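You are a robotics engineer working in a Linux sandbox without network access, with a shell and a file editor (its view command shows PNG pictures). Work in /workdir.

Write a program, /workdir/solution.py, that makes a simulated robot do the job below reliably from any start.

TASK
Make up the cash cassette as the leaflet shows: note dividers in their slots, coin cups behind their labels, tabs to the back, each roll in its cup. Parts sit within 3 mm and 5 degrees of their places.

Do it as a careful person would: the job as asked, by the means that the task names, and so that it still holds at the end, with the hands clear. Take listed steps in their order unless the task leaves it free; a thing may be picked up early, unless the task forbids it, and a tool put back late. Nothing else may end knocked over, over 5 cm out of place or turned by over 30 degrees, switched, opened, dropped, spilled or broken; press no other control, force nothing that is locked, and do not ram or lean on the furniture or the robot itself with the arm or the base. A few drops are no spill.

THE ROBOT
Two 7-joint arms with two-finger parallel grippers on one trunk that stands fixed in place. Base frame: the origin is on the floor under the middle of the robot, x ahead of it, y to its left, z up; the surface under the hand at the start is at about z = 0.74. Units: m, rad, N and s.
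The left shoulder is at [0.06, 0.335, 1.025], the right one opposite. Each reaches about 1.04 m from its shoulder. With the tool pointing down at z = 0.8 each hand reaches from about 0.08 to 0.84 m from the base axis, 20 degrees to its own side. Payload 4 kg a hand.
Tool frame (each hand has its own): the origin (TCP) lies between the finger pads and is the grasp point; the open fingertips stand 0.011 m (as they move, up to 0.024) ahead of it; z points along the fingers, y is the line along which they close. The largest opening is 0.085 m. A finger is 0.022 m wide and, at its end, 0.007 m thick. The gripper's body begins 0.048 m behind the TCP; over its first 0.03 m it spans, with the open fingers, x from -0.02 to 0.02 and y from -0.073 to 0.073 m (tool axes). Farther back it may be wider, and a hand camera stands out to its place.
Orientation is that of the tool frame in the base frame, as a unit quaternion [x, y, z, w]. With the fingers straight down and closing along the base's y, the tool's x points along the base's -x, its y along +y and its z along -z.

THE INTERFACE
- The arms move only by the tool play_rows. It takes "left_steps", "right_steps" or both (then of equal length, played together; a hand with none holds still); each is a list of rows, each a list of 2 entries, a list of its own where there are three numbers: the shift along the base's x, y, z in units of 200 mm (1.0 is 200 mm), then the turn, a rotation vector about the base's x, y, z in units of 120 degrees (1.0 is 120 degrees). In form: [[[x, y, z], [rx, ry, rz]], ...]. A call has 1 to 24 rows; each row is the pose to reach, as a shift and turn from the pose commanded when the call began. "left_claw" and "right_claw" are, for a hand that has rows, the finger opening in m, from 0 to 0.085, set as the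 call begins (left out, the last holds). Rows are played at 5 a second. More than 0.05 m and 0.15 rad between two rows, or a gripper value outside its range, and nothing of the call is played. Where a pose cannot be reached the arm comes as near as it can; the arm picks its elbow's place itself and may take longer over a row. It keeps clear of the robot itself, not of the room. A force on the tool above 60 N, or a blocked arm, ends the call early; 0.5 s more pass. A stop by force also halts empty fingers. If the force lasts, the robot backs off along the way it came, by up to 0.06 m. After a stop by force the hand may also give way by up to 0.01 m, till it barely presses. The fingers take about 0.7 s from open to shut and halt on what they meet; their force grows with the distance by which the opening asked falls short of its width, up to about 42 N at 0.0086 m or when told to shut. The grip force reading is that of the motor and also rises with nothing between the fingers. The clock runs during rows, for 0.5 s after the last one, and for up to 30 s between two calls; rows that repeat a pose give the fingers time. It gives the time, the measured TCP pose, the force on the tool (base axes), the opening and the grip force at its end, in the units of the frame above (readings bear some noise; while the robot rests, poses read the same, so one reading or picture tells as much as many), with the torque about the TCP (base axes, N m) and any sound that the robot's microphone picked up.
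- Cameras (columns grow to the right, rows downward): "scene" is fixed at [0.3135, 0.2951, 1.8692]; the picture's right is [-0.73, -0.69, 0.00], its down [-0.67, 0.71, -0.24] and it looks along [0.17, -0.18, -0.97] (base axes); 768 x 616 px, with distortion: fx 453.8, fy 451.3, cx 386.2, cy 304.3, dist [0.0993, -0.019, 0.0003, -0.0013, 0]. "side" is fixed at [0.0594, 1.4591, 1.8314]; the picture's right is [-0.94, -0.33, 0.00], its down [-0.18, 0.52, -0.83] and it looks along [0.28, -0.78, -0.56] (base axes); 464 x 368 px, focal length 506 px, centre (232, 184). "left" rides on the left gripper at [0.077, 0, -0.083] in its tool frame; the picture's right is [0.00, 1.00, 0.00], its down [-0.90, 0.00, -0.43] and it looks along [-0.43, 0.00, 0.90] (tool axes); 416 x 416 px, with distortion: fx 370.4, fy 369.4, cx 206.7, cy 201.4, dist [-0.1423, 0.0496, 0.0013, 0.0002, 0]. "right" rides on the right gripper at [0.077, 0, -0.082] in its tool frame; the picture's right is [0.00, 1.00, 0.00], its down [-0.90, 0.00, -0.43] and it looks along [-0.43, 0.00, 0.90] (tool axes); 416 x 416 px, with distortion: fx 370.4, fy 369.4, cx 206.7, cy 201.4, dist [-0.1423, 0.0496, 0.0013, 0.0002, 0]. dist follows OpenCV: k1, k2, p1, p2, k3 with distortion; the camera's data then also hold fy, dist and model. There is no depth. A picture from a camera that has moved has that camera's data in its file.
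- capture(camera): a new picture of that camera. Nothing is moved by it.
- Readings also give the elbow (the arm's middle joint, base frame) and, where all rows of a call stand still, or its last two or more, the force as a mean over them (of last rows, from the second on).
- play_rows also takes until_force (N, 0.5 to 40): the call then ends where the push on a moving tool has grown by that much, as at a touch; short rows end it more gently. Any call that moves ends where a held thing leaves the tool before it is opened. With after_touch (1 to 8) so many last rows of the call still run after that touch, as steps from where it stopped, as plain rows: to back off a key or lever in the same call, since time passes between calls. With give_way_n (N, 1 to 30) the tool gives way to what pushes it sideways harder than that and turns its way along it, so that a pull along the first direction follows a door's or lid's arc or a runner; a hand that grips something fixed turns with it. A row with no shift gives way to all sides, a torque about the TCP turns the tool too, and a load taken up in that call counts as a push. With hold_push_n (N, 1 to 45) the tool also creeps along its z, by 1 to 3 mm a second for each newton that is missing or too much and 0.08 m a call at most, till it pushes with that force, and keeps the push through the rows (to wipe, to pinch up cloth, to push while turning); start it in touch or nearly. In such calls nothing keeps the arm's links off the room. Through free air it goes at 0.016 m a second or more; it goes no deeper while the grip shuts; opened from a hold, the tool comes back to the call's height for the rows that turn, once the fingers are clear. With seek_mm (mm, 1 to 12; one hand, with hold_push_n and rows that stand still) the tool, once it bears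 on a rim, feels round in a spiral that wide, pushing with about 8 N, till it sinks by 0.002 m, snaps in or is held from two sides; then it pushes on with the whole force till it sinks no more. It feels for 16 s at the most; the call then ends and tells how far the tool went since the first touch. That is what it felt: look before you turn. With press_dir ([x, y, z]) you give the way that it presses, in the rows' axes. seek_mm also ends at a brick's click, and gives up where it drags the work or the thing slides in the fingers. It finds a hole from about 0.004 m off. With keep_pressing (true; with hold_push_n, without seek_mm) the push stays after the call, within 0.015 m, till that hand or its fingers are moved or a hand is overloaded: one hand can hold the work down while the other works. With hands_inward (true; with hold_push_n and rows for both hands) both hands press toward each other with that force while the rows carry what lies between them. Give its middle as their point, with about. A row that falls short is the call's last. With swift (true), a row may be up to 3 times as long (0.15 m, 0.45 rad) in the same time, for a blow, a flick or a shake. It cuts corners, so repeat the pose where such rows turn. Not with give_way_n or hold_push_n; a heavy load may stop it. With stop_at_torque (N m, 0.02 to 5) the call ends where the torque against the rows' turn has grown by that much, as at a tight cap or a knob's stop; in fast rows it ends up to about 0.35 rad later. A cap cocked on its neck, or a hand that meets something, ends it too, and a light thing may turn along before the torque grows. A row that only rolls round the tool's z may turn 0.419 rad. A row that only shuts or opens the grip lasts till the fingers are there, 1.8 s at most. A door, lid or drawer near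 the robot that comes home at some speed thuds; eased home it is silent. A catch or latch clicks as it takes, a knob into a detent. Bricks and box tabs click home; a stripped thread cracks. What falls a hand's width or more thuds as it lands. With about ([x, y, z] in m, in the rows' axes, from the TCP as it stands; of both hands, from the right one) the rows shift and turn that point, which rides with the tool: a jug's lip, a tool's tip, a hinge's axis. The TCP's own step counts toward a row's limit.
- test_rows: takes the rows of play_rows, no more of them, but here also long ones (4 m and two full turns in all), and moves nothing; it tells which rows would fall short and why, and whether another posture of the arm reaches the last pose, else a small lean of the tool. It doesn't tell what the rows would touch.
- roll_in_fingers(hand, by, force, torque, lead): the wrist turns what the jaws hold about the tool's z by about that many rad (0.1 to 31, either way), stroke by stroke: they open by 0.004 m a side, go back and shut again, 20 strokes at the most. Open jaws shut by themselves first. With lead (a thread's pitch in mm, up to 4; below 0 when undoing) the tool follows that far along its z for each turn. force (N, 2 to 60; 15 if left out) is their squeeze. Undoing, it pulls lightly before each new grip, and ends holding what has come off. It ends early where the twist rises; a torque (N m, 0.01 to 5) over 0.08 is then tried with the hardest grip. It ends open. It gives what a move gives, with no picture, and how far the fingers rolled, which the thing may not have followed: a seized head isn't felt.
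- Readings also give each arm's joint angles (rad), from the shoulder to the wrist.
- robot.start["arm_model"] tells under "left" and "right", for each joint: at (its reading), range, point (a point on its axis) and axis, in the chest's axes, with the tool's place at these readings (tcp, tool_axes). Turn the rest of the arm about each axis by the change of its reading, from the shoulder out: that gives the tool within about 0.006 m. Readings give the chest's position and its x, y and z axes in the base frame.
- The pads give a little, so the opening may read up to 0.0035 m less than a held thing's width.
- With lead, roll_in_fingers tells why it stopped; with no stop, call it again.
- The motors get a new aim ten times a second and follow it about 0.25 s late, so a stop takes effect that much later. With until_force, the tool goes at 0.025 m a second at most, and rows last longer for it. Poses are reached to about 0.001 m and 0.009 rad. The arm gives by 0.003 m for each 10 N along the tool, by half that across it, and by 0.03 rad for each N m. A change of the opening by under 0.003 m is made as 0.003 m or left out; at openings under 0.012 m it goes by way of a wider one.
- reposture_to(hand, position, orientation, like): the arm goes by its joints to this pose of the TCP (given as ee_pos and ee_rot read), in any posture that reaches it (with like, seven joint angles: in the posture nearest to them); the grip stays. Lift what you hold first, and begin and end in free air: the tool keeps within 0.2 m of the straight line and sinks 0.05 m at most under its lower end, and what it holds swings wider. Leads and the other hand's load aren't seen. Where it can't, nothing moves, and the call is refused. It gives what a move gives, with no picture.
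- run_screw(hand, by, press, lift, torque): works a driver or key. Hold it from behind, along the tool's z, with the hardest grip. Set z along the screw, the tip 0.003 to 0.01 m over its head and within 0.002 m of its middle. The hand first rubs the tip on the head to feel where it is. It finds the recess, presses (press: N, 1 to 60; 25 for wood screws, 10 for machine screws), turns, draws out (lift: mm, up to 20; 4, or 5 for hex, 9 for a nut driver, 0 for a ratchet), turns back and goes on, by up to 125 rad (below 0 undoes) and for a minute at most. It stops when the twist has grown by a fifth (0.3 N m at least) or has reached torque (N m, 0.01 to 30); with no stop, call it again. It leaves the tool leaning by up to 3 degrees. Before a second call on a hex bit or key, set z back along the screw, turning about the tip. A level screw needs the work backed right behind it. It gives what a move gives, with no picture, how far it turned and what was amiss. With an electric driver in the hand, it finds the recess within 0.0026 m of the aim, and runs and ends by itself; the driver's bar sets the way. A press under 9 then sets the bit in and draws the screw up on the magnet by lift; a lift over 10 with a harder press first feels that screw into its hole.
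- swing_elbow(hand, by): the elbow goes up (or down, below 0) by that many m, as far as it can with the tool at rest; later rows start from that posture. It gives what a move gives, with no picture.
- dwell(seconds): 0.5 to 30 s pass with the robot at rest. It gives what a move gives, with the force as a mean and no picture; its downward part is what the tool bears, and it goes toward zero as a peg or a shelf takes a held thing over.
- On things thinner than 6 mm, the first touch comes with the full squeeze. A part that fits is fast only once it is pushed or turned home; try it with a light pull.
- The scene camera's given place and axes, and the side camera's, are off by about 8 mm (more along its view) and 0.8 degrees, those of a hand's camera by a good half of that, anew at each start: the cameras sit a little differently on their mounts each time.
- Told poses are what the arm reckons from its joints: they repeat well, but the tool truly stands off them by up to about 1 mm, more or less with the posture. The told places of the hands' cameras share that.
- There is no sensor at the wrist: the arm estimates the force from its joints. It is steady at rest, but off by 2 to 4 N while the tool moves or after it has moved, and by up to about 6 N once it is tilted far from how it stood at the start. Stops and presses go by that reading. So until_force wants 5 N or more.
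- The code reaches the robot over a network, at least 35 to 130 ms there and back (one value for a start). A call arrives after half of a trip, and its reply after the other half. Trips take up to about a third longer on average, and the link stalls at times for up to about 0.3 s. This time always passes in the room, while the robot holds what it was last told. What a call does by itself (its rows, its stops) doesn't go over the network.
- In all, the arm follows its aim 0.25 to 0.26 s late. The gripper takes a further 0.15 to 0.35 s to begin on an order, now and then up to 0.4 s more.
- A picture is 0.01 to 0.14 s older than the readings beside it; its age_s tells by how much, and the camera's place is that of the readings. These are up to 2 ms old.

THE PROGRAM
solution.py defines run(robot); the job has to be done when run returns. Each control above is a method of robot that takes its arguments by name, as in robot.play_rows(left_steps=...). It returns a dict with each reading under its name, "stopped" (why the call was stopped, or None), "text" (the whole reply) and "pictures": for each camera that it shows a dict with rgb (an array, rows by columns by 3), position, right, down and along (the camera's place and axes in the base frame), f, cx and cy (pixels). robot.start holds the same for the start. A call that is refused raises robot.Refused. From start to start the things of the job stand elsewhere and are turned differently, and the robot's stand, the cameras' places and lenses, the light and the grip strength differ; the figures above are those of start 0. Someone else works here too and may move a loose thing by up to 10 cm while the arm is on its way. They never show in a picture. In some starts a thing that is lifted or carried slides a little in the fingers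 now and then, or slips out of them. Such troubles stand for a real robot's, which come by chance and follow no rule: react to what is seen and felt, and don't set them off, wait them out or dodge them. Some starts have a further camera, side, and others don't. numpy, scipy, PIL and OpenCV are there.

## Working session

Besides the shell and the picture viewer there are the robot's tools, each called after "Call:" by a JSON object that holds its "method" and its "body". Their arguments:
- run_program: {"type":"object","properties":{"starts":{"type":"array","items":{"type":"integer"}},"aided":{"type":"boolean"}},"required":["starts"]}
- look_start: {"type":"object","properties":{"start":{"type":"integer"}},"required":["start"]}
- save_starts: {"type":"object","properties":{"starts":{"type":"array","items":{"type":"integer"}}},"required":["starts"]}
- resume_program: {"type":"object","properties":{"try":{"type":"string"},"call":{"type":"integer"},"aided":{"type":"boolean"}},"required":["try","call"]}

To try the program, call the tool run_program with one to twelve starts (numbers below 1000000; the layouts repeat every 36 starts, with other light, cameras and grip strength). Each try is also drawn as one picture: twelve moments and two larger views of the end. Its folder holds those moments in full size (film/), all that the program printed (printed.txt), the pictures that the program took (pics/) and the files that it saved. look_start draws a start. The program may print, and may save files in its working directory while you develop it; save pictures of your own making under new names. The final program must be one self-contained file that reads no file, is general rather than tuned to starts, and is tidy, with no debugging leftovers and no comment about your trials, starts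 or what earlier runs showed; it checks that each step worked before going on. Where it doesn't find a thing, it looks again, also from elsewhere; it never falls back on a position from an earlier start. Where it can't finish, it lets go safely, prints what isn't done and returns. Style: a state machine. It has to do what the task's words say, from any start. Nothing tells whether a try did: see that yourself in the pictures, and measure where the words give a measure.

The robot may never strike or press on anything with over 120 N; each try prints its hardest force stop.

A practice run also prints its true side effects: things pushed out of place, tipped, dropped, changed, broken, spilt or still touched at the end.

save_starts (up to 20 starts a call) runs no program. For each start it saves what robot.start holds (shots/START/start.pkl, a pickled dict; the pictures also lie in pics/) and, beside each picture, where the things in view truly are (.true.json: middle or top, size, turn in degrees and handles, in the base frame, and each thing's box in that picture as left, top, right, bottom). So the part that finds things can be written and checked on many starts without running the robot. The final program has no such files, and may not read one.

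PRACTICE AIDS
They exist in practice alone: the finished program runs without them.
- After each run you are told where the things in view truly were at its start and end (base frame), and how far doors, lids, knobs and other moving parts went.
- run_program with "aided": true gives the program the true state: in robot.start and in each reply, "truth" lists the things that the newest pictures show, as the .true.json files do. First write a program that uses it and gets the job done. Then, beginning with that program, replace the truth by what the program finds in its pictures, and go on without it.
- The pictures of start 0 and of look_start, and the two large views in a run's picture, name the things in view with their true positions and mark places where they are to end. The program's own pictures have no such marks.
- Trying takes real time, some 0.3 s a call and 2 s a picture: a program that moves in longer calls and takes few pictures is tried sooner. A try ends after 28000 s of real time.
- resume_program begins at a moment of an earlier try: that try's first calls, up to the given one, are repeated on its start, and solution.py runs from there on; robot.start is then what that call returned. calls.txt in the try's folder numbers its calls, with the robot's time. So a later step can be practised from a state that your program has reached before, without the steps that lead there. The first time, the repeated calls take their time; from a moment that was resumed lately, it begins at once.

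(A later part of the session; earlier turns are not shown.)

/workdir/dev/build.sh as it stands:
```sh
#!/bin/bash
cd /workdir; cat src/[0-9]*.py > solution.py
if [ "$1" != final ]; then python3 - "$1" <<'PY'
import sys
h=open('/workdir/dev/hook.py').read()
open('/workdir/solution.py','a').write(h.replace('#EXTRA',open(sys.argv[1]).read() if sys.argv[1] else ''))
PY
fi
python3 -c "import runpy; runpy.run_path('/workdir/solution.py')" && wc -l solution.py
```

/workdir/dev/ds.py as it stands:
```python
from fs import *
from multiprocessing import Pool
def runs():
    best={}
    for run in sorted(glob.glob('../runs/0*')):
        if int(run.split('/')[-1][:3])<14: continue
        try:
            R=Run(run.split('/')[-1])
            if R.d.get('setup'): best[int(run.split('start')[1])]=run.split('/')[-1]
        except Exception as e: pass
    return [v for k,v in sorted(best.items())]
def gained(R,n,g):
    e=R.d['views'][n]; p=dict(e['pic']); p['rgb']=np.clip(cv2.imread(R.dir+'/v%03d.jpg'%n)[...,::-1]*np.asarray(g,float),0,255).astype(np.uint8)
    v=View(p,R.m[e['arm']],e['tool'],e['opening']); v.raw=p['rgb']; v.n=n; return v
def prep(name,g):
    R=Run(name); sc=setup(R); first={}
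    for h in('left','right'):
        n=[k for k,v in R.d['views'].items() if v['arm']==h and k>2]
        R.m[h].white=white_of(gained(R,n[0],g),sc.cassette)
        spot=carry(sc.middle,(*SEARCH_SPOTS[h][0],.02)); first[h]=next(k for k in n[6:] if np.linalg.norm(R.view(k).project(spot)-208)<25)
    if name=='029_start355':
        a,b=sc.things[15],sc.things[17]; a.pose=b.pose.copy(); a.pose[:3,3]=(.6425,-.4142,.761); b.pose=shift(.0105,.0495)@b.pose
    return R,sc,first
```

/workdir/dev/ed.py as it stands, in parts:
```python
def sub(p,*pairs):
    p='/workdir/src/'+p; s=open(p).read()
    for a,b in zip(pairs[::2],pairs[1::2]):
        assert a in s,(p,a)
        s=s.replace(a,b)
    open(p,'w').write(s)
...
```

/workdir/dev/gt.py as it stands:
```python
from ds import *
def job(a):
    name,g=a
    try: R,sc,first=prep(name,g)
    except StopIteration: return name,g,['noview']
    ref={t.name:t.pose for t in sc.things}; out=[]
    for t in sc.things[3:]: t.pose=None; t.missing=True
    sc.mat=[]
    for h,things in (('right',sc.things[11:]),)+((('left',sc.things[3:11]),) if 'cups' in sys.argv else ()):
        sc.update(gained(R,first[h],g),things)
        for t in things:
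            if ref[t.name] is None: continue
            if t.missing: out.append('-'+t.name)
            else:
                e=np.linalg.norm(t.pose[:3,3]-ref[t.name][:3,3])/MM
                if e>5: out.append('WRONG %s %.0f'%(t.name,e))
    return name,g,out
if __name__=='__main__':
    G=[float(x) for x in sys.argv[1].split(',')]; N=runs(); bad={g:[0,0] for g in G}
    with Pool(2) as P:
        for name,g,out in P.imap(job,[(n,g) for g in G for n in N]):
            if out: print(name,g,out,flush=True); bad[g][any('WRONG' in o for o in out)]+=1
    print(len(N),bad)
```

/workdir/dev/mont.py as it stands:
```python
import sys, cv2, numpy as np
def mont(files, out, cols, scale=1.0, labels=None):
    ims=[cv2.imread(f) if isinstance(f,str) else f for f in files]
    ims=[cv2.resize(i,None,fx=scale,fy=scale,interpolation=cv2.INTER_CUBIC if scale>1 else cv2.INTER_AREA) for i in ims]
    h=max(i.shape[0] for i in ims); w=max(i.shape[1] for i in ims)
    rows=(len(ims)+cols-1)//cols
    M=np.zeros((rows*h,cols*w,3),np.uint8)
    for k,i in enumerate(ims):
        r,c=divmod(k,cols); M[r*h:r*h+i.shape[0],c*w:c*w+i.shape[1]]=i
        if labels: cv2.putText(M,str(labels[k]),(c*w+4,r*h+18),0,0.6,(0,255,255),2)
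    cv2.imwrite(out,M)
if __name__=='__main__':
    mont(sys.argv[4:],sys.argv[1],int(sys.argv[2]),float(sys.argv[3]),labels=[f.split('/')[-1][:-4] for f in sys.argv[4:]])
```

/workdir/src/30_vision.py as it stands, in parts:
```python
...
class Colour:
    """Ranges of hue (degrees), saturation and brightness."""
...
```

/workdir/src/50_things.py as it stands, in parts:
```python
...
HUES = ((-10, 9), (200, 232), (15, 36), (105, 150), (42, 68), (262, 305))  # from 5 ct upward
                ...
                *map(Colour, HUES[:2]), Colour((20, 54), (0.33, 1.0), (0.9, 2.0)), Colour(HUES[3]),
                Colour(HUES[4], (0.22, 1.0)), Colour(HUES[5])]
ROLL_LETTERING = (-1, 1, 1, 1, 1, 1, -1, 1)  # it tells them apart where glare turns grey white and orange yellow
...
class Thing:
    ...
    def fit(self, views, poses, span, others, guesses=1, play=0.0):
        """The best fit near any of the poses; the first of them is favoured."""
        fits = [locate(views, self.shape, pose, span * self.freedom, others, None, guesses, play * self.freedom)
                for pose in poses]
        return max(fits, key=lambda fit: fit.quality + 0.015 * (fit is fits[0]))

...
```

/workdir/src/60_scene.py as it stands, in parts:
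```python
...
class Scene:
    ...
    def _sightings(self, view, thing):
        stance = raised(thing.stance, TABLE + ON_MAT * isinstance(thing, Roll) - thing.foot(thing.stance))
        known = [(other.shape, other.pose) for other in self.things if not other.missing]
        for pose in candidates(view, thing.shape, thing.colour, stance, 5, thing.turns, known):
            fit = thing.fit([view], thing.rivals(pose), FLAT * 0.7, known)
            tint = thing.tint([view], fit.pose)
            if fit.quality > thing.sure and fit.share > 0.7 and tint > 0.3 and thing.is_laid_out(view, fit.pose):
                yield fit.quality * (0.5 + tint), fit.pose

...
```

```bash
cd /workdir/dev && cat > e.py <<'EOF'
from ed import *
sub('50_things.py','Colour(HUES[4], (0.22, 1.0))','Colour(HUES[4], (0.18, 1.0))')
sub('60_scene.py','yield fit.quality * (0.5 + tint), fit.pose','yield fit.quality ** 2 * (0.5 + tint), fit.pose')
EOF
python3 e.py; (OMP_NUM_THREADS=1 python3 gt.py 1,1.15 cups > gt.txt 2>&1 &) ; sleep 575; cat gt.txt
```

```text
014_start30 1.0 ['WRONG 1 ct roll 124', 'WRONG 2 ct roll 182']
016_start45 1.0 ['WRONG 1 ct cup 7']
015_start69 1.0 ['-10 ct cup']
015_start71 1.0 ['-10 ct cup']
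017_start73 1.0 ['-10 ct cup']
017_start96 1.0 ['-1 euro roll']
021_start114 1.0 ['-10 ct cup']
021_start115 1.0 ['-1 ct roll', '-1 euro roll']
021_start118 1.0 ['-2 ct cup']
021_start119 1.0 ['-5 ct cup']
019_start219 1.0 ['-5 ct cup']
019_start220 1.0 ['-5 ct cup']
019_start227 1.0 ['-1 ct cup']
019_start231 1.0 ['-1 ct cup']
020_start236 1.0 ['-1 ct cup']
020_start242 1.0 ['-10 ct cup']
020_start247 1.0 ['-1 ct cup', '-10 ct cup']
020_start249 1.0 ['-5 ct cup', '-10 ct cup']
026_start266 1.0 ['-1 ct cup']
026_start289 1.0 ['-5 ct cup', '-10 ct cup']
027_start315 1.0 ['-5 ct cup', '-10 ct cup']
027_start323 1.0 ['-5 ct cup']
028_start329 1.0 ['-1 ct cup']
```

```bash
cd /workdir/dev; for i in $(seq 57); do pgrep -f gt.py >/dev/null || break; sleep 10; done; cat gt.txt
```

```text
014_start30 1.0 ['WRONG 1 ct roll 124', 'WRONG 2 ct roll 182']
016_start45 1.0 ['WRONG 1 ct cup 7']
015_start69 1.0 ['-10 ct cup']
015_start71 1.0 ['-10 ct cup']
017_start73 1.0 ['-10 ct cup']
017_start96 1.0 ['-1 euro roll']
021_start114 1.0 ['-10 ct cup']
021_start115 1.0 ['-1 ct roll', '-1 euro roll']
021_start118 1.0 ['-2 ct cup']
021_start119 1.0 ['-5 ct cup']
019_start219 1.0 ['-5 ct cup']
019_start220 1.0 ['-5 ct cup']
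019_start227 1.0 ['-1 ct cup']
019_start231 1.0 ['-1 ct cup']
020_start236 1.0 ['-1 ct cup']
020_start242 1.0 ['-10 ct cup']
020_start247 1.0 ['-1 ct cup', '-10 ct cup']
020_start249 1.0 ['-5 ct cup', '-10 ct cup']
026_start266 1.0 ['-1 ct cup']
026_start289 1.0 ['-5 ct cup', '-10 ct cup']
027_start315 1.0 ['-5 ct cup', '-10 ct cup']
027_start323 1.0 ['-5 ct cup']
028_start329 1.0 ['-1 ct cup']
029_start337 1.0 ['-2 ct cup']
029_start350 1.0 ['-10 ct cup']
029_start355 1.0 ['-2 ct cup']
018_start2 1.15 ['-1 ct cup']
014_start27 1.15 ['-1 ct cup']
014_start30 1.15 ['WRONG 1 ct roll 124', 'WRONG 2 ct roll 182', '-20 ct roll', '-1 ct cup']
015_start37 1.15 ['-1 ct cup']
016_start45 1.15 ['-1 ct cup']
016_start58 1.15 ['-1 ct cup']
016_start59 1.15 ['-1 ct cup']
015_start66 1.15 ['-1 ct cup']
015_start69 1.15 ['-1 ct cup', '-10 ct cup']
015_start71 1.15 ['-10 ct cup']
017_start73 1.15 ['-10 ct cup']
017_start81 1.15 ['WRONG 1 ct cup 6']
017_start99 1.15 ['-1 ct cup']
017_start103 1.15 ['-1 ct cup']
017_start105 1.15 ['-1 ct cup']
017_start106 1.15 ['-1 ct cup']
021_start108 1.15 ['-20 ct roll', '-1 ct cup']
021_start112 1.15 ['-1 ct cup']
021_start114 1.15 ['-10 ct cup']
021_start115 1.15 ['-1 ct roll', '-1 euro roll']
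021_start118 1.15 ['-2 ct cup']
021_start119 1.15 ['-5 ct cup']
021_start120 1.15 ['-1 ct cup']
019_start219 1.15 ['-1 ct cup', '-5 ct cup']
019_start220 1.15 ['-5 ct cup']
019_start222 1.15 ['-1 ct cup']
019_start224 1.15 ['-1 ct cup']
019_start227 1.15 ['-1 ct cup', '-5 ct cup']
019_start231 1.15 ['-1 ct cup']
020_start236 1.15 ['-1 ct cup', '-1 euro cup']
019_start237 1.15 ['-1 ct cup']
020_start239 1.15 ['-1 ct cup']
020_start242 1.15 ['-10 ct cup']
020_start247 1.15 ['-1 ct cup', '-10 ct cup']
020_start249 1.15 ['-5 ct cup', '-10 ct cup']
026_start266 1.15 ['-1 ct cup']
026_start280 1.15 ['-1 ct cup']
026_start281 1.15 ['-1 ct cup']
026_start289 1.15 ['-1 ct cup', '-5 ct cup', '-10 ct cup']
026_start297 1.15 ['-1 ct cup']
027_start311 1.15 ['-1 ct cup']
```

```bash
cd /workdir/dev; cat expo.py; OMP_NUM_THREADS=1 python3 expo.py | cut -c1-400; sleep 120; tail -8 gt.txt
```

```text
import glob,numpy as np,cv2,sys
from mont import mont
rows=[]
for d in glob.glob('../shots/*'):
    for h in('left','right'):
        im=cv2.imread(d+'/pics/000_%s.png'%h); f=im[:260].reshape(-1,3)[:,::-1]/255.
        g=f.mean(1); dark=f[(g<.55)&(g>.12)&(np.ptp(f,axis=1)<.12)]
        rows.append((int(d.split('/')[-1]),h,np.percentile(g,90),(f.min(1)>.96).mean(),np.median(dark[:,0]/dark[:,2]),np.median(dark[:,1]*2/(dark[:,0]+dark[:,2])),np.median(np.abs(cv2.Laplacian(im[:260].mean(2),cv2.CV_64F))),np.percentile(np.abs(cv2.Laplacian(cv2.GaussianBlur(im[:260].mean(2),(0,0),.7),cv2.CV_64F)),99)/np.percentile(np.abs(cv2.Laplacian(cv2.GaussianBlur(im[:260].mean(2),(0,0),2),cv2.CV_64F)),99),im))
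ims=[];L=[]
for name,key,n in (('bright',lambda r:-r[2]-r[3],12),('dark',lambda r:r[2],4),('warm',lambda r:-r[4],2),('cold',lambda r:r[4],2),('noisy',lambda r:-r[6]/r[2],2),('blurred',lambda r:r[7],2)):
    S=sorted(rows,key=key); print(name,' '.join('%d%s:%.2f'%(r[0],r[1][0],abs(key(r))) for r in S[:max(n,6)]),'median %.2f'%abs(key(S[len(S)//2])))
    ims+=[r[-1] for r in S[:n]]; L+=['%s %d%s'%(name,r[0],r[1][0]) for r in S[:n]]
print([(r[1],r[2]+r[3]) for r in rows if r[0]==355])
mont(ims,'/workdir/view/a.png',8,.45,L)
bright 30r:1.19 1008l:1.10 1031l:1.09 1001r:1.09 1054l:1.09 9r:1.02 26r:1.02 10l:1.00 1018r:0.98 21l:0.98 29r:0.98 355r:0.98 median 0.85
dark 1040l:0.68 15l:0.68 28l:0.68 9l:0.69 19l:0.69 1012l:0.70 median 0.85
warm 1022l:1.53 1017l:1.30 1043r:1.29 1r:1.29 31l:1.28 1019r:1.28 median 1.11
cold 1036r:0.85 1024r:0.91 18r:0.91 33r:0.92 1013l:0.93 1013r:0.93 median 1.11
noisy 29l:8.32 1050l:8.31 6l:7.59 1010l:7.52 1058l:7.37 15r:7.34 median 3.86
blurred 1003l:2.71 1031l:2.71 13l:2.76 17r:2.80 1020l:2.83 8l:2.89 median 4.32
[('left', np.float64(0.8815691833932784)), ('right', np.float64(0.979239241307963))]
027_start323 1.15 ['-5 ct cup']
028_start329 1.15 ['-1 ct cup']
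029_start331 1.15 ['-1 ct cup']
029_start337 1.15 ['-2 ct cup']
029_start344 1.15 ['-1 ct cup']
029_start350 1.15 ['-10 ct cup']
029_start355 1.15 ['-20 ct roll', '-1 euro roll', '-2 ct cup']
103 {1.0: [24, 2], 1.15: [48, 2]}
```

```bash
cd /workdir && dev/build.sh
```

```text
2435 solution.py
```

Call:
{"method": "run_program", "body": {"starts": [30,1008,1031,1001,1054,355,1040,1022,1036,1050,1003,1018], "aided": true}}

```text
start 30: the program ran to its end; ended at 1242 s after 575 calls; force stops 0; side effects: none; picture: runs/033_start30/film.png
truly, at the start (base frame, m): note divider middle [0.832, -0.397, 0.769], turned -97.0 degrees; note divider middle [0.864, -0.4, 0.769], turned -97.0 degrees; note divider middle [0.896, -0.404, 0.769], turned -97.0 degrees; one cent cup middle [0.751, 0.246, 0.767], turned -86.0 degrees; two cent cup middle [0.554, 0.412, 0.767], turned -94.0 degrees; five cent cup middle [0.591, 0.343, 0.767], turned -92.0 degrees; ten cent cup middle [0.57, 0.188, 0.767], turned -96.0 degrees; twenty cent cup middle [0.776, 0.314, 0.767], turned -93.0 degrees; fifty cent cup middle [0.692, 0.444, 0.767], turned -109.0 degrees; one euro cup middle [0.602, 0.269, 0.767], turned -80.0 degrees; two euro cup middle [0.744, 0.181, 0.767], turned -90.0 degrees; one cent roll middle [0.563, -0.43, 0.758], turned -98.0 degrees; two cent roll middle [0.667, -0.494, 0.76], turned -98.0 degrees; five cent roll middle [0.688, -0.346, 0.761], turned -98.0 degrees; ten cent roll middle [0.57, -0.38, 0.76], turned -98.0 degrees; twenty cent roll middle [0.674, -0.445, 0.761], turned -98.0 degrees
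truly, at the end (base frame, m): note divider middle [0.747, -0.138, 0.771], turned -180.0 degrees; note divider middle [0.747, -0.05, 0.771], turned -180.0 degrees; note divider middle [0.747, 0.038, 0.771], turned 180.0 degrees; one cent cup middle [0.609, 0.104, 0.774], turned -90.0 degrees; two cent cup middle [0.609, 0.06, 0.774], turned -90.0 degrees; five cent cup middle [0.608, 0.016, 0.774], turned -90.0 degrees; ten cent cup middle [0.608, -0.028, 0.774], turned -90.0 degrees; twenty cent cup middle [0.608, -0.072, 0.774], turned -90.0 degrees; fifty cent cup middle [0.608, -0.116, 0.774], turned -90.0 degrees; one euro cup middle [0.609, -0.16, 0.774], turned -90.0 degrees; two euro cup middle [0.608, -0.204, 0.774], turned -90.0 degrees; one cent roll middle [0.608, 0.104, 0.759], turned -90.0 degrees; two cent roll middle [0.607, 0.06, 0.761], turned -90.0 degrees; five cent roll middle [0.608, 0.015, 0.762], turned -89.0 degrees; ten cent roll middle [0.608, -0.028, 0.761], turned -89.0 degrees; twenty cent roll middle [0.609, -0.072, 0.762], turned -88.0 degrees
The cassette is made up.
t1242 rightD:p; 20ctcup:.; 10ctroll:r; 1euroroll:r

start 1008: the program ran to its end; ended at 1301 s after 624 calls; force stops 0; side effects: none; picture: runs/033_start1008/film.png
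truly, at the start (base frame, m): note divider middle [0.723, -0.31, 0.769], turned -127.0 degrees; note divider middle [0.748, -0.33, 0.769], turned -127.0 degrees; note divider middle [0.774, -0.349, 0.769], turned -127.0 degrees; one cent cup middle [0.645, 0.302, 0.767], turned -88.0 degrees; two cent cup middle [0.464, 0.457, 0.767], turned -68.0 degrees; five cent cup middle [0.499, 0.364, 0.767], turned -90.0 degrees; ten cent cup middle [0.46, 0.239, 0.767], turned -95.0 degrees; twenty cent cup middle [0.721, 0.374, 0.767], turned -87.0 degrees; fifty cent cup middle [0.633, 0.485, 0.767], turned -95.0 degrees; one euro cup middle [0.485, 0.302, 0.767], turned -89.0 degrees; two euro cup middle [0.65, 0.231, 0.767], turned -97.0 degrees; one cent roll middle [0.461, -0.36, 0.758], turned -97.0 degrees; two cent roll middle [0.566, -0.422, 0.76], turned -97.0 degrees; five cent roll middle [0.585, -0.274, 0.761], turned -97.0 degrees; ten cent roll middle [0.467, -0.309, 0.76], turned -97.0 degrees; twenty cent roll middle [0.572, -0.373, 0.761], turned -97.0 degrees
truly, at the end (base frame, m): note divider middle [0.647, -0.088, 0.771], turned -180.0 degrees; note divider middle [0.646, 0.0, 0.771], turned -180.0 degrees; note divider middle [0.646, 0.088, 0.771], turned -180.0 degrees; one cent cup middle [0.508, 0.154, 0.774], turned -90.0 degrees; two cent cup middle [0.508, 0.11, 0.774], turned -90.0 degrees; five cent cup middle [0.509, 0.066, 0.774], turned -90.0 degrees; ten cent cup middle [0.509, 0.022, 0.774], turned -90.0 degrees; twenty cent cup middle [0.507, -0.022, 0.774], turned -90.0 degrees; fifty cent cup middle [0.508, -0.066, 0.774], turned -90.0 degrees; one euro cup middle [0.509, -0.11, 0.774], turned -90.0 degrees; two euro cup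 middle [0.508, -0.154, 0.774], turned -90.0 degrees; one cent roll middle [0.508, 0.153, 0.759], turned -91.0 degrees; two cent roll middle [0.507, 0.11, 0.761], turned -90.0 degrees; five cent roll middle [0.508, 0.066, 0.762], turned -89.0 degrees; ten cent roll middle [0.508, 0.022, 0.761], turned -89.0 degrees; twenty cent roll middle [0.508, -0.023, 0.762], turned -91.0 degrees
The cassette is made up.
t1301 10ctroll:r; 20ctroll:r; 1euroroll:mr

start 1031: the program ran to its end; ended at 1130 s after 547 calls; force stops 0; side effects: none; picture: runs/033_start1031/film.png
truly, at the start (base frame, m): note divider middle [0.821, -0.348, 0.769], turned -79.0 degrees; note divider middle [0.852, -0.341, 0.769], turned -79.0 degrees; note divider middle [0.883, -0.335, 0.769], turned -79.0 degrees; one cent cup middle [0.728, 0.298, 0.767], turned -86.0 degrees; two cent cup middle [0.585, 0.474, 0.767], turned 62.0 degrees; five cent cup middle [0.596, 0.364, 0.767], turned -88.0 degrees; ten cent cup middle [0.593, 0.24, 0.767], turned -87.0 degrees; twenty cent cup middle [0.836, 0.373, 0.767], turned -91.0 degrees; fifty cent cup middle [0.729, 0.46, 0.767], turned -78.0 degrees; one euro cup middle [0.585, 0.302, 0.767], turned -89.0 degrees; two euro cup middle [0.73, 0.232, 0.767], turned -93.0 degrees; one cent roll middle [0.563, -0.372, 0.758], turned -88.0 degrees; two cent roll middle [0.677, -0.417, 0.76], turned -88.0 degrees; five cent roll middle [0.671, -0.267, 0.761], turned -88.0 degrees; ten cent roll middle [0.561, -0.321, 0.76], turned -88.0 degrees; twenty cent roll middle [0.675, -0.367, 0.761], turned -88.0 degrees
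truly, at the end (base frame, m): note divider middle [0.747, -0.088, 0.771], turned 0.0 degrees; note divider middle [0.746, 0.0, 0.771], turned 0.0 degrees; note divider middle [0.747, 0.089, 0.771], turned 0.0 degrees; one cent cup middle [0.608, 0.155, 0.774], turned -90.0 degrees; two cent cup middle [0.608, 0.11, 0.774], turned -90.0 degrees; five cent cup middle [0.608, 0.066, 0.774], turned -90.0 degrees; ten cent cup middle [0.608, 0.022, 0.774], turned -90.0 degrees; twenty cent cup middle [0.608, -0.022, 0.774], turned -90.0 degrees; fifty cent cup middle [0.609, -0.066, 0.774], turned -90.0 degrees; one euro cup middle [0.608, -0.11, 0.774], turned -90.0 degrees; two euro cup middle [0.608, -0.154, 0.774], turned -90.0 degrees; one cent roll middle [0.607, 0.154, 0.759], turned -90.0 degrees; two cent roll middle [0.608, 0.108, 0.761], turned -90.0 degrees; five cent roll middle [0.608, 0.067, 0.762], turned -91.0 degrees; ten cent roll middle [0.608, 0.022, 0.761], turned -91.0 degrees; twenty cent roll middle [0.608, -0.023, 0.762], turned -89.0 degrees
The cassette is made up.
t1130 rightD:p; 1euroroll:r

start 1001: the program ran to its end; ended at 1122 s after 555 calls; force stops 0; side effects: none; picture: runs/033_start1001/film.png
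truly, at the start (base frame, m): note divider middle [0.758, -0.25, 0.769], turned -63.0 degrees; note divider middle [0.786, -0.236, 0.769], turned -63.0 degrees; note divider middle [0.815, -0.222, 0.769], turned -63.0 degrees; one cent cup middle [0.695, 0.351, 0.767], turned -85.0 degrees; two cent cup middle [0.542, 0.507, 0.767], turned -70.0 degrees; five cent cup middle [0.513, 0.416, 0.767], turned -84.0 degrees; ten cent cup middle [0.519, 0.278, 0.767], turned -98.0 degrees; twenty cent cup middle [0.677, 0.432, 0.767], turned -89.0 degrees; fifty cent cup middle [0.702, 0.515, 0.767], turned -111.0 degrees; one euro cup middle [0.535, 0.352, 0.767], turned -89.0 degrees; two euro cup middle [0.692, 0.279, 0.767], turned -93.0 degrees; one cent roll middle [0.523, -0.292, 0.758], turned -95.0 degrees; two cent roll middle [0.63, -0.351, 0.76], turned -95.0 degrees; five cent roll middle [0.644, -0.202, 0.761], turned -95.0 degrees; ten cent roll middle [0.528, -0.241, 0.76], turned -95.0 degrees; twenty cent roll middle [0.635, -0.302, 0.761], turned -95.0 degrees
truly, at the end (base frame, m): note divider middle [0.697, -0.038, 0.771], turned 0.0 degrees; note divider middle [0.697, 0.05, 0.771], turned 0.0 degrees; note divider middle [0.696, 0.138, 0.771], turned 0.0 degrees; one cent cup middle [0.558, 0.204, 0.774], turned -90.0 degrees; two cent cup middle [0.558, 0.16, 0.774], turned -90.0 degrees; five cent cup middle [0.558, 0.116, 0.774], turned -90.0 degrees; ten cent cup middle [0.559, 0.072, 0.774], turned -90.0 degrees; twenty cent cup middle [0.559, 0.028, 0.774], turned -90.0 degrees; fifty cent cup middle [0.558, -0.016, 0.774], turned -90.0 degrees; one euro cup middle [0.558, -0.06, 0.774], turned -90.0 degrees; two euro cup middle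 [0.558, -0.104, 0.774], turned -90.0 degrees; one cent roll middle [0.557, 0.204, 0.759], turned -90.0 degrees; two cent roll middle [0.559, 0.159, 0.761], turned -89.0 degrees; five cent roll middle [0.558, 0.117, 0.762], turned -89.0 degrees; ten cent roll middle [0.559, 0.072, 0.761], turned -91.0 degrees; twenty cent roll middle [0.558, 0.028, 0.762], turned -90.0 degrees
The cassette is made up.
t1122 10ctroll:c.r; 1euroroll:r

start 1054: the program ran to its end; ended at 1216 s after 585 calls; force stops 0; side effects: none; picture: runs/033_start1054/film.png
truly, at the start (base frame, m): note divider middle [0.71, -0.271, 0.769], turned -97.0 degrees; note divider middle [0.742, -0.274, 0.769], turned -97.0 degrees; note divider middle [0.774, -0.278, 0.769], turned -97.0 degrees; one cent cup middle [0.631, 0.349, 0.767], turned -96.0 degrees; two cent cup middle [0.463, 0.537, 0.767], turned -74.0 degrees; five cent cup middle [0.501, 0.453, 0.767], turned -98.0 degrees; ten cent cup middle [0.488, 0.28, 0.767], turned -99.0 degrees; twenty cent cup middle [0.681, 0.428, 0.767], turned 90.0 degrees; fifty cent cup middle [0.659, 0.509, 0.767], turned -99.0 degrees; one euro cup middle [0.48, 0.382, 0.767], turned -96.0 degrees; two euro cup middle [0.682, 0.28, 0.767], turned -86.0 degrees; one cent roll middle [0.48, -0.294, 0.758], turned -91.0 degrees; two cent roll middle [0.591, -0.343, 0.76], turned -91.0 degrees; five cent roll middle [0.593, -0.194, 0.761], turned -91.0 degrees; ten cent roll middle [0.481, -0.242, 0.76], turned -91.0 degrees; twenty cent roll middle [0.592, -0.294, 0.761], turned -91.0 degrees
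truly, at the end (base frame, m): note divider middle [0.646, -0.038, 0.771], turned -180.0 degrees; note divider middle [0.646, 0.05, 0.771], turned 180.0 degrees; note divider middle [0.646, 0.138, 0.771], turned -180.0 degrees; one cent cup middle [0.508, 0.204, 0.774], turned -90.0 degrees; two cent cup middle [0.508, 0.16, 0.774], turned -90.0 degrees; five cent cup middle [0.507, 0.116, 0.774], turned -90.0 degrees; ten cent cup middle [0.507, 0.072, 0.774], turned -90.0 degrees; twenty cent cup middle [0.508, 0.028, 0.774], turned -90.0 degrees; fifty cent cup middle [0.508, -0.016, 0.774], turned -90.0 degrees; one euro cup middle [0.508, -0.06, 0.774], turned -90.0 degrees; two euro cup middle [0.509, -0.104, 0.774], turned -90.0 degrees; one cent roll middle [0.508, 0.204, 0.759], turned -90.0 degrees; two cent roll middle [0.508, 0.161, 0.761], turned -90.0 degrees; five cent roll middle [0.508, 0.117, 0.762], turned -89.0 degrees; ten cent roll middle [0.507, 0.071, 0.761], turned -90.0 degrees; twenty cent roll middle [0.508, 0.028, 0.762], turned -90.0 degrees
The cassette is made up.
t1216 10ctcup:dr; 10ctroll:r; 1euroroll:r; 2euroroll:c.

start 355: the program ran to its end; ended at 1126 s after 545 calls; force stops 0; side effects: none; picture: runs/033_start355/film.png
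truly, at the start (base frame, m): note divider middle [0.75, -0.377, 0.769], turned -105.0 degrees; note divider middle [0.781, -0.385, 0.769], turned -105.0 degrees; note divider middle [0.812, -0.394, 0.769], turned -105.0 degrees; one cent cup middle [0.709, 0.242, 0.767], turned -90.0 degrees; two cent cup middle [0.525, 0.419, 0.767], turned 45.0 degrees; five cent cup middle [0.561, 0.328, 0.767], turned -90.0 degrees; ten cent cup middle [0.52, 0.179, 0.767], turned -85.0 degrees; twenty cent cup middle [0.732, 0.314, 0.767], turned -90.0 degrees; fifty cent cup middle [0.701, 0.421, 0.767], turned -105.0 degrees; one euro cup middle [0.542, 0.253, 0.767], turned -85.0 degrees; two euro cup middle [0.669, 0.177, 0.767], turned -92.0 degrees; one cent roll middle [0.53, -0.421, 0.758], turned -88.0 degrees; two cent roll middle [0.644, -0.465, 0.76], turned -88.0 degrees; five cent roll middle [0.638, -0.315, 0.761], turned -88.0 degrees; ten cent roll middle [0.528, -0.369, 0.76], turned -88.0 degrees; twenty cent roll middle [0.642, -0.415, 0.761], turned -88.0 degrees
truly, at the end (base frame, m): note divider middle [0.697, -0.138, 0.771], turned 180.0 degrees; note divider middle [0.697, -0.049, 0.771], turned -180.0 degrees; note divider middle [0.697, 0.039, 0.771], turned -180.0 degrees; one cent cup middle [0.558, 0.104, 0.774], turned -90.0 degrees; two cent cup middle [0.558, 0.061, 0.774], turned -90.0 degrees; five cent cup middle [0.558, 0.016, 0.774], turned -90.0 degrees; ten cent cup middle [0.559, -0.027, 0.774], turned -90.0 degrees; twenty cent cup middle [0.558, -0.072, 0.774], turned -90.0 degrees; fifty cent cup middle [0.558, -0.116, 0.774], turned -90.0 degrees; one euro cup middle [0.558, -0.16, 0.774], turned -90.0 degrees; two euro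 cup middle [0.558, -0.204, 0.774], turned -90.0 degrees; one cent roll middle [0.558, 0.104, 0.759], turned -90.0 degrees; two cent roll middle [0.557, 0.062, 0.761], turned -90.0 degrees; five cent roll middle [0.559, 0.017, 0.762], turned -91.0 degrees; ten cent roll middle [0.559, -0.028, 0.761], turned -90.0 degrees; twenty cent roll middle [0.558, -0.071, 0.762], turned -91.0 degrees
The cassette is made up.
t1126 leftD:p; 1euroroll:r; 2euroroll:m

start 1040: the program ran to its end; ended at 1171 s after 582 calls; force stops 0; side effects: none; picture: runs/033_start1040/film.png
truly, at the start (base frame, m): note divider middle [0.695, -0.344, 0.769], turned -82.0 degrees; note divider middle [0.727, -0.34, 0.769], turned -82.0 degrees; note divider middle [0.758, -0.335, 0.769], turned -82.0 degrees; one cent cup middle [0.616, 0.25, 0.767], turned -83.0 degrees; two cent cup middle [0.479, 0.423, 0.767], turned -114.0 degrees; five cent cup middle [0.491, 0.316, 0.767], turned -88.0 degrees; ten cent cup middle [0.467, 0.19, 0.767], turned -93.0 degrees; twenty cent cup middle [0.7, 0.323, 0.767], turned -78.0 degrees; fifty cent cup middle [0.689, 0.423, 0.767], turned -66.0 degrees; one euro cup middle [0.485, 0.252, 0.767], turned -89.0 degrees; two euro cup middle [0.604, 0.183, 0.767], turned -94.0 degrees; one cent roll middle [0.481, -0.394, 0.758], turned -90.0 degrees; two cent roll middle [0.593, -0.442, 0.76], turned -90.0 degrees; five cent roll middle [0.593, -0.293, 0.761], turned -90.0 degrees; ten cent roll middle [0.481, -0.343, 0.76], turned -90.0 degrees; twenty cent roll middle [0.593, -0.393, 0.761], turned -90.0 degrees
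truly, at the end (base frame, m): note divider middle [0.647, -0.138, 0.771], turned 180.0 degrees; note divider middle [0.647, -0.049, 0.771], turned -180.0 degrees; note divider middle [0.647, 0.038, 0.771], turned 0.0 degrees; one cent cup middle [0.508, 0.104, 0.774], turned -90.0 degrees; two cent cup middle [0.508, 0.06, 0.774], turned -90.0 degrees; five cent cup middle [0.507, 0.016, 0.774], turned -90.0 degrees; ten cent cup middle [0.508, -0.028, 0.774], turned -90.0 degrees; twenty cent cup middle [0.507, -0.072, 0.774], turned -90.0 degrees; fifty cent cup middle [0.508, -0.116, 0.774], turned -90.0 degrees; one euro cup middle [0.508, -0.16, 0.774], turned -90.0 degrees; two euro cup middle [0.508, -0.204, 0.774], turned -90.0 degrees; one cent roll middle [0.509, 0.102, 0.759], turned -90.0 degrees; two cent roll middle [0.507, 0.061, 0.761], turned -90.0 degrees; five cent roll middle [0.507, 0.017, 0.762], turned -90.0 degrees; ten cent roll middle [0.509, -0.027, 0.761], turned -89.0 degrees; twenty cent roll middle [0.506, -0.071, 0.762], turned -89.0 degrees
The cassette is made up.
t1171 10ctroll:r; 1euroroll:r.

start 1022: the program ran to its end; ended at 130 s after 53 calls; force stops 0; side effects: none; picture: runs/033_start1022/film.png
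truly, at the start (base frame, m): note divider middle [0.696, -0.326, 0.769], turned -59.0 degrees; note divider middle [0.724, -0.31, 0.769], turned -59.0 degrees; note divider middle [0.751, -0.294, 0.769], turned -59.0 degrees; one cent cup middle [0.588, 0.298, 0.767], turned -90.0 degrees; two cent cup middle [0.412, 0.461, 0.767], turned -73.0 degrees; five cent cup middle [0.438, 0.374, 0.767], turned -86.0 degrees; ten cent cup middle [0.419, 0.235, 0.767], turned -88.0 degrees; twenty cent cup middle [0.615, 0.374, 0.767], turned -82.0 degrees; fifty cent cup middle [0.602, 0.478, 0.767], turned 63.0 degrees; one euro cup middle [0.421, 0.311, 0.767], turned -89.0 degrees; two euro cup middle [0.57, 0.223, 0.767], turned -90.0 degrees; one cent roll middle [0.415, -0.354, 0.758], turned -90.0 degrees; two cent roll middle [0.527, -0.401, 0.76], turned -90.0 degrees; five cent roll middle [0.526, -0.252, 0.761], turned -90.0 degrees; ten cent roll middle [0.415, -0.302, 0.76], turned -90.0 degrees; twenty cent roll middle [0.527, -0.352, 0.761], turned -90.0 degrees
truly, at the end (base frame, m): note divider middle [0.696, -0.326, 0.769], turned -59.0 degrees; note divider middle [0.724, -0.31, 0.769], turned -59.0 degrees; note divider middle [0.751, -0.294, 0.769], turned -59.0 degrees; one cent cup middle [0.588, 0.298, 0.767], turned -90.0 degrees; two cent cup middle [0.412, 0.461, 0.767], turned -73.0 degrees; five cent cup middle [0.438, 0.374, 0.767], turned -86.0 degrees; ten cent cup middle [0.419, 0.235, 0.767], turned -88.0 degrees; twenty cent cup middle [0.615, 0.374, 0.767], turned -82.0 degrees; fifty cent cup middle [0.602, 0.478, 0.767], turned 63.0 degrees; one euro cup middle [0.421, 0.311, 0.767], turned -89.0 degrees; two euro cup middle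 [0.57, 0.223, 0.767], turned -90.0 degrees; one cent roll middle [0.415, -0.354, 0.758], turned -90.0 degrees; two cent roll middle [0.527, -0.401, 0.76], turned -90.0 degrees; five cent roll middle [0.526, -0.252, 0.761], turned -90.0 degrees; ten cent roll middle [0.415, -0.302, 0.76], turned -90.0 degrees; twenty cent roll middle [0.527, -0.352, 0.761], turned -90.0 degrees
Not done: everything

start 1036: the program ran to its end; ended at 1075 s after 527 calls; force stops 0; side effects: none; picture: runs/033_start1036/film.png
truly, at the start (base frame, m): note divider middle [0.792, -0.377, 0.769], turned -60.0 degrees; note divider middle [0.819, -0.361, 0.769], turned -60.0 degrees; note divider middle [0.847, -0.345, 0.769], turned -60.0 degrees; one cent cup middle [0.666, 0.251, 0.767], turned -85.0 degrees; two cent cup middle [0.487, 0.43, 0.767], turned -112.0 degrees; five cent cup middle [0.499, 0.348, 0.767], turned -94.0 degrees; ten cent cup middle [0.485, 0.186, 0.767], turned -97.0 degrees; twenty cent cup middle [0.649, 0.326, 0.767], turned -81.0 degrees; fifty cent cup middle [0.709, 0.419, 0.767], turned -84.0 degrees; one euro cup middle [0.461, 0.273, 0.767], turned -88.0 degrees; two euro cup middle [0.627, 0.187, 0.767], turned -86.0 degrees; one cent roll middle [0.478, -0.416, 0.758], turned -91.0 degrees; two cent roll middle [0.589, -0.467, 0.76], turned -91.0 degrees; five cent roll middle [0.592, -0.317, 0.761], turned -91.0 degrees; ten cent roll middle [0.479, -0.364, 0.76], turned -91.0 degrees; twenty cent roll middle [0.59, -0.417, 0.761], turned -91.0 degrees
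truly, at the end (base frame, m): note divider middle [0.647, -0.137, 0.771], turned 0.0 degrees; note divider middle [0.646, -0.049, 0.771], turned 0.0 degrees; note divider middle [0.647, 0.039, 0.771], turned 0.0 degrees; one cent cup middle [0.508, 0.104, 0.774], turned -90.0 degrees; two cent cup middle [0.508, 0.06, 0.774], turned -90.0 degrees; five cent cup middle [0.507, 0.016, 0.774], turned -90.0 degrees; ten cent cup middle [0.508, -0.028, 0.774], turned -90.0 degrees; twenty cent cup middle [0.508, -0.072, 0.774], turned -90.0 degrees; fifty cent cup middle [0.508, -0.116, 0.774], turned -90.0 degrees; one euro cup middle [0.508, -0.16, 0.774], turned -90.0 degrees; two euro cup middle [0.508, -0.204, 0.774], turned -90.0 degrees; one cent roll middle [0.508, 0.103, 0.759], turned -90.0 degrees; two cent roll middle [0.508, 0.062, 0.761], turned -89.0 degrees; five cent roll middle [0.508, 0.016, 0.762], turned -90.0 degrees; ten cent roll middle [0.508, -0.029, 0.761], turned -90.0 degrees; twenty cent roll middle [0.507, -0.072, 0.762], turned -90.0 degrees
The cassette is made up.
t1074 1euroroll:r

start 1050: the program ran to its end; ended at 1241 s after 577 calls; force stops 0; side effects: none; picture: runs/033_start1050/film.png
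truly, at the start (base frame, m): note divider middle [0.689, -0.262, 0.769], turned -75.0 degrees; note divider middle [0.72, -0.253, 0.769], turned -75.0 degrees; note divider middle [0.751, -0.245, 0.769], turned -75.0 degrees; one cent cup middle [0.657, 0.345, 0.767], turned -91.0 degrees; two cent cup middle [0.458, 0.526, 0.767], turned -90.0 degrees; five cent cup middle [0.491, 0.441, 0.767], turned -90.0 degrees; ten cent cup middle [0.469, 0.271, 0.767], turned -93.0 degrees; twenty cent cup middle [0.675, 0.41, 0.767], turned -85.0 degrees; fifty cent cup middle [0.713, 0.471, 0.767], turned -88.0 degrees; one euro cup middle [0.472, 0.343, 0.767], turned -88.0 degrees; two euro cup middle [0.615, 0.282, 0.767], turned -94.0 degrees; one cent roll middle [0.465, -0.287, 0.758], turned -91.0 degrees; two cent roll middle [0.577, -0.337, 0.76], turned -91.0 degrees; five cent roll middle [0.578, -0.187, 0.761], turned -91.0 degrees; ten cent roll middle [0.466, -0.236, 0.76], turned -91.0 degrees; twenty cent roll middle [0.577, -0.287, 0.761], turned -91.0 degrees
truly, at the end (base frame, m): note divider middle [0.646, -0.037, 0.771], turned -180.0 degrees; note divider middle [0.646, 0.05, 0.771], turned 180.0 degrees; note divider middle [0.646, 0.138, 0.771], turned 0.0 degrees; one cent cup middle [0.508, 0.204, 0.774], turned -90.0 degrees; two cent cup middle [0.508, 0.161, 0.774], turned -90.0 degrees; five cent cup middle [0.509, 0.116, 0.774], turned -90.0 degrees; ten cent cup middle [0.509, 0.072, 0.774], turned -90.0 degrees; twenty cent cup middle [0.508, 0.028, 0.774], turned -90.0 degrees; fifty cent cup middle [0.507, -0.016, 0.774], turned -90.0 degrees; one euro cup middle [0.508, -0.06, 0.774], turned -90.0 degrees; two euro cup middle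 [0.508, -0.103, 0.774], turned -90.0 degrees; one cent roll middle [0.508, 0.205, 0.759], turned -89.0 degrees; two cent roll middle [0.508, 0.161, 0.761], turned -89.0 degrees; five cent roll middle [0.509, 0.117, 0.762], turned -90.0 degrees; ten cent roll middle [0.51, 0.072, 0.761], turned -90.0 degrees; twenty cent roll middle [0.508, 0.028, 0.762], turned -90.0 degrees
The cassette is made up.
t1241 1ctcup:g; 1ctroll:c.; 10ctroll:r; 20ctroll:r; 1euroroll:r; 2euroroll:c.

start 1003: the program ran to its end; ended at 1278 s after 608 calls; force stops 0; side effects: none; picture: runs/033_start1003/film.png
truly, at the start (base frame, m): note divider middle [0.75, -0.377, 0.769], turned -105.0 degrees; note divider middle [0.781, -0.385, 0.769], turned -105.0 degrees; note divider middle [0.812, -0.394, 0.769], turned -105.0 degrees; one cent cup middle [0.709, 0.242, 0.767], turned -90.0 degrees; two cent cup middle [0.525, 0.419, 0.767], turned 45.0 degrees; five cent cup middle [0.561, 0.328, 0.767], turned -90.0 degrees; ten cent cup middle [0.52, 0.179, 0.767], turned -85.0 degrees; twenty cent cup middle [0.732, 0.314, 0.767], turned -90.0 degrees; fifty cent cup middle [0.701, 0.421, 0.767], turned -105.0 degrees; one euro cup middle [0.542, 0.253, 0.767], turned -85.0 degrees; two euro cup middle [0.669, 0.177, 0.767], turned -92.0 degrees; one cent roll middle [0.53, -0.421, 0.758], turned -88.0 degrees; two cent roll middle [0.644, -0.465, 0.76], turned -88.0 degrees; five cent roll middle [0.638, -0.315, 0.761], turned -88.0 degrees; ten cent roll middle [0.528, -0.369, 0.76], turned -88.0 degrees; twenty cent roll middle [0.642, -0.415, 0.761], turned -88.0 degrees
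truly, at the end (base frame, m): note divider middle [0.697, -0.138, 0.771], turned -180.0 degrees; note divider middle [0.697, -0.05, 0.771], turned -180.0 degrees; note divider middle [0.697, 0.038, 0.771], turned -180.0 degrees; one cent cup middle [0.558, 0.104, 0.774], turned -90.0 degrees; two cent cup middle [0.558, 0.06, 0.774], turned -90.0 degrees; five cent cup middle [0.558, 0.016, 0.774], turned -90.0 degrees; ten cent cup middle [0.557, -0.028, 0.774], turned -90.0 degrees; twenty cent cup middle [0.558, -0.072, 0.774], turned -90.0 degrees; fifty cent cup middle [0.558, -0.116, 0.774], turned -90.0 degrees; one euro cup middle [0.558, -0.16, 0.774], turned -90.0 degrees; two euro cup middle [0.558, -0.203, 0.774], turned -90.0 degrees; one cent roll middle [0.559, 0.104, 0.759], turned -91.0 degrees; two cent roll middle [0.557, 0.059, 0.761], turned -90.0 degrees; five cent roll middle [0.559, 0.016, 0.762], turned -89.0 degrees; ten cent roll middle [0.558, -0.028, 0.761], turned -89.0 degrees; twenty cent roll middle [0.558, -0.072, 0.762], turned -89.0 degrees
The cassette is made up.
t1278 leftD:p; 2ctroll:r; 20ctroll:r; 1euroroll:r

start 1018: the program ran to its end; ended at 1353 s after 670 calls; force stops 0; side effects: none; picture: runs/033_start1018/film.png
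truly, at the start (base frame, m): note divider middle [0.71, -0.271, 0.769], turned -97.0 degrees; note divider middle [0.742, -0.274, 0.769], turned -97.0 degrees; note divider middle [0.774, -0.278, 0.769], turned -97.0 degrees; one cent cup middle [0.631, 0.349, 0.767], turned -96.0 degrees; two cent cup middle [0.463, 0.537, 0.767], turned -74.0 degrees; five cent cup middle [0.501, 0.453, 0.767], turned -98.0 degrees; ten cent cup middle [0.488, 0.28, 0.767], turned -99.0 degrees; twenty cent cup middle [0.681, 0.428, 0.767], turned 90.0 degrees; fifty cent cup middle [0.659, 0.509, 0.767], turned -99.0 degrees; one euro cup middle [0.48, 0.382, 0.767], turned -96.0 degrees; two euro cup middle [0.682, 0.28, 0.767], turned -86.0 degrees; one cent roll middle [0.48, -0.294, 0.758], turned -91.0 degrees; two cent roll middle [0.591, -0.343, 0.76], turned -91.0 degrees; five cent roll middle [0.593, -0.194, 0.761], turned -91.0 degrees; ten cent roll middle [0.481, -0.242, 0.76], turned -91.0 degrees; twenty cent roll middle [0.592, -0.294, 0.761], turned -91.0 degrees
truly, at the end (base frame, m): note divider middle [0.646, -0.038, 0.771], turned 180.0 degrees; note divider middle [0.646, 0.05, 0.771], turned -180.0 degrees; note divider middle [0.646, 0.138, 0.771], turned -180.0 degrees; one cent cup middle [0.508, 0.205, 0.774], turned -90.0 degrees; two cent cup middle [0.508, 0.16, 0.774], turned -90.0 degrees; five cent cup middle [0.508, 0.116, 0.774], turned -90.0 degrees; ten cent cup middle [0.508, 0.072, 0.774], turned -90.0 degrees; twenty cent cup middle [0.508, 0.028, 0.774], turned -90.0 degrees; fifty cent cup middle [0.508, -0.015, 0.774], turned -90.0 degrees; one euro cup middle [0.508, -0.06, 0.774], turned -90.0 degrees; two euro cup middle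 [0.509, -0.104, 0.774], turned -90.0 degrees; one cent roll middle [0.508, 0.203, 0.759], turned -89.0 degrees; two cent roll middle [0.508, 0.16, 0.761], turned -89.0 degrees; five cent roll middle [0.508, 0.116, 0.762], turned -90.0 degrees; ten cent roll middle [0.507, 0.072, 0.761], turned -90.0 degrees; twenty cent roll middle [0.508, 0.029, 0.762], turned -91.0 degrees
The cassette is made up.
t1352 rightD:r; leftD:.; 5ctcup:dr; 2ctroll:r; 5ctroll:r; 10ctroll:c.r; 20ctroll:r; 1euroroll:c.r
```

```bash
cd /workdir/dev; cat ../runs/033_start1022/log.txt | cut -c1-160; python3 - <<'EOF'
import cv2
from mont import mont
mont([cv2.imread('../runs/033_start1022/v%03d.jpg'%n) for n in (1,2,3,8)]+[cv2.imread('../shots/1022/pics/000_%s.png'%h) for h in('left','right')],'/workdir/view/a.png',6,.6,list('123456'))
EOF
grep -A12 '^1 EURO ROLL' ../runs/033_start1036/log.txt | cut -c1-150;  grep -A12 '^10 CT ROLL' ../runs/033_start1008/log.txt | cut -c1-150
```

```text
   reposture left
   reposture right
   cal left None [0. 0. 0. 0. 0. 0.] [100. 100. 100.] None
 set_up>FINISH #52 cpu30.1 
 finish>DONE #53 cpu0.0 
1 EURO ROLL try 1 #417 t861
   fit v156 q1.00 s1.00 tint0.86 d [ 0.1 -0.4  0.   0.   0.   0.1] 
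 find>PLAN #420 cpu0.2 
 plan>GRASP #420 cpu0.2 r w24 tip[  0   0 -10] z[ 0.  0. -1.] cost5.3
   fingers 0: w 23.5 f 39 F [-0.5 -0.1  1.8]
 grasp>CARRY #424 cpu0.1 
 carry>ALIGN #427 cpu0.2 F[-0.4 -0.3 -1.1] w23.5
   anchor v158 q0.93 s0.18 [ 0.1 -0.2 -0.3 -0.  -0.2  0.1]
   anchor v159 q0.88 s0.07 [ 0.  -0.1 -0.2  0.  -0.1  0.4]
   fit v159 q0.70 s0.63 tint1.00 d [ 0.4 -0.1  1.3 -0.  -0.9  0. ] 
   fit v159 q0.74 s0.63 tint1.00 d [-0.7  0.1  1.2 -0.  -0.7  0.5] 
   fit v159 q0.74 s0.63 tint1.00 d [-0.7  0.1 13.1  0.  -0.6  0.5] 
   fit v159 q0.35 s0.70 tint0.98 d [-13.8  -0.2  -5.6  -0.    6.2   0.9] 
10 CT ROLL try 1 #381 t838
   fit v148 q0.99 s1.00 tint1.00 d [-0.3 -0.2  0.   0.   0.   0.3] err[-0.3 -0.7 -0.2] yaw-0 tilt90
 find>PLAN #384 cpu0.2 
 plan>GRASP #384 cpu0.2 r w20 tip[ 0  0 -5] z[ 0.  0. -1.] cost6.9
   fingers 0: w 20.1 f 20 F [ 0.7 -1.1  1.9]
 grasp>CARRY #388 cpu0.1 
 carry>ALIGN #391 cpu0.2 F[ 1.7  0.4 -1.9] w20.1 TWISTED [ 0.6  0.8 -0.2  1.4  0.2  1.  -0.8]
   anchor v150 q0.90 s0.18 [ 0.6  0.1  0.2  0.  -0.1  0.1]
   anchor v151 q0.88 s0.05 [ 0.2 -0.3  0.  -0.   0.   0.2]
   fit v151 q0.80 s0.66 tint1.00 d [ 0.2 -0.2  1.6  0.  -0.7 -0.1] err[-0.2 -0.5  1.5] yaw-0 tilt90
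   fit v151 q0.80 s0.65 tint1.00 d [ 0.4 -0.2  1.5  0.  -0.9 -0.1] err[-0.2 -0.5  1.5] yaw-0 tilt90
   fit v151 q0.57 s0.64 tint0.94 d [-7.5 -0.4  5.4 -0.   1.7 -0.9] err[-8.2 -0.7 -6.5] yaw-1 tilt90
   fit v151 q0.56 s0.70 tint1.00 d [-12.1   0.4 -11.1   0.    0.6  -0.8] err[-12.7   0.  -35.1] yaw-1 tilt90
```

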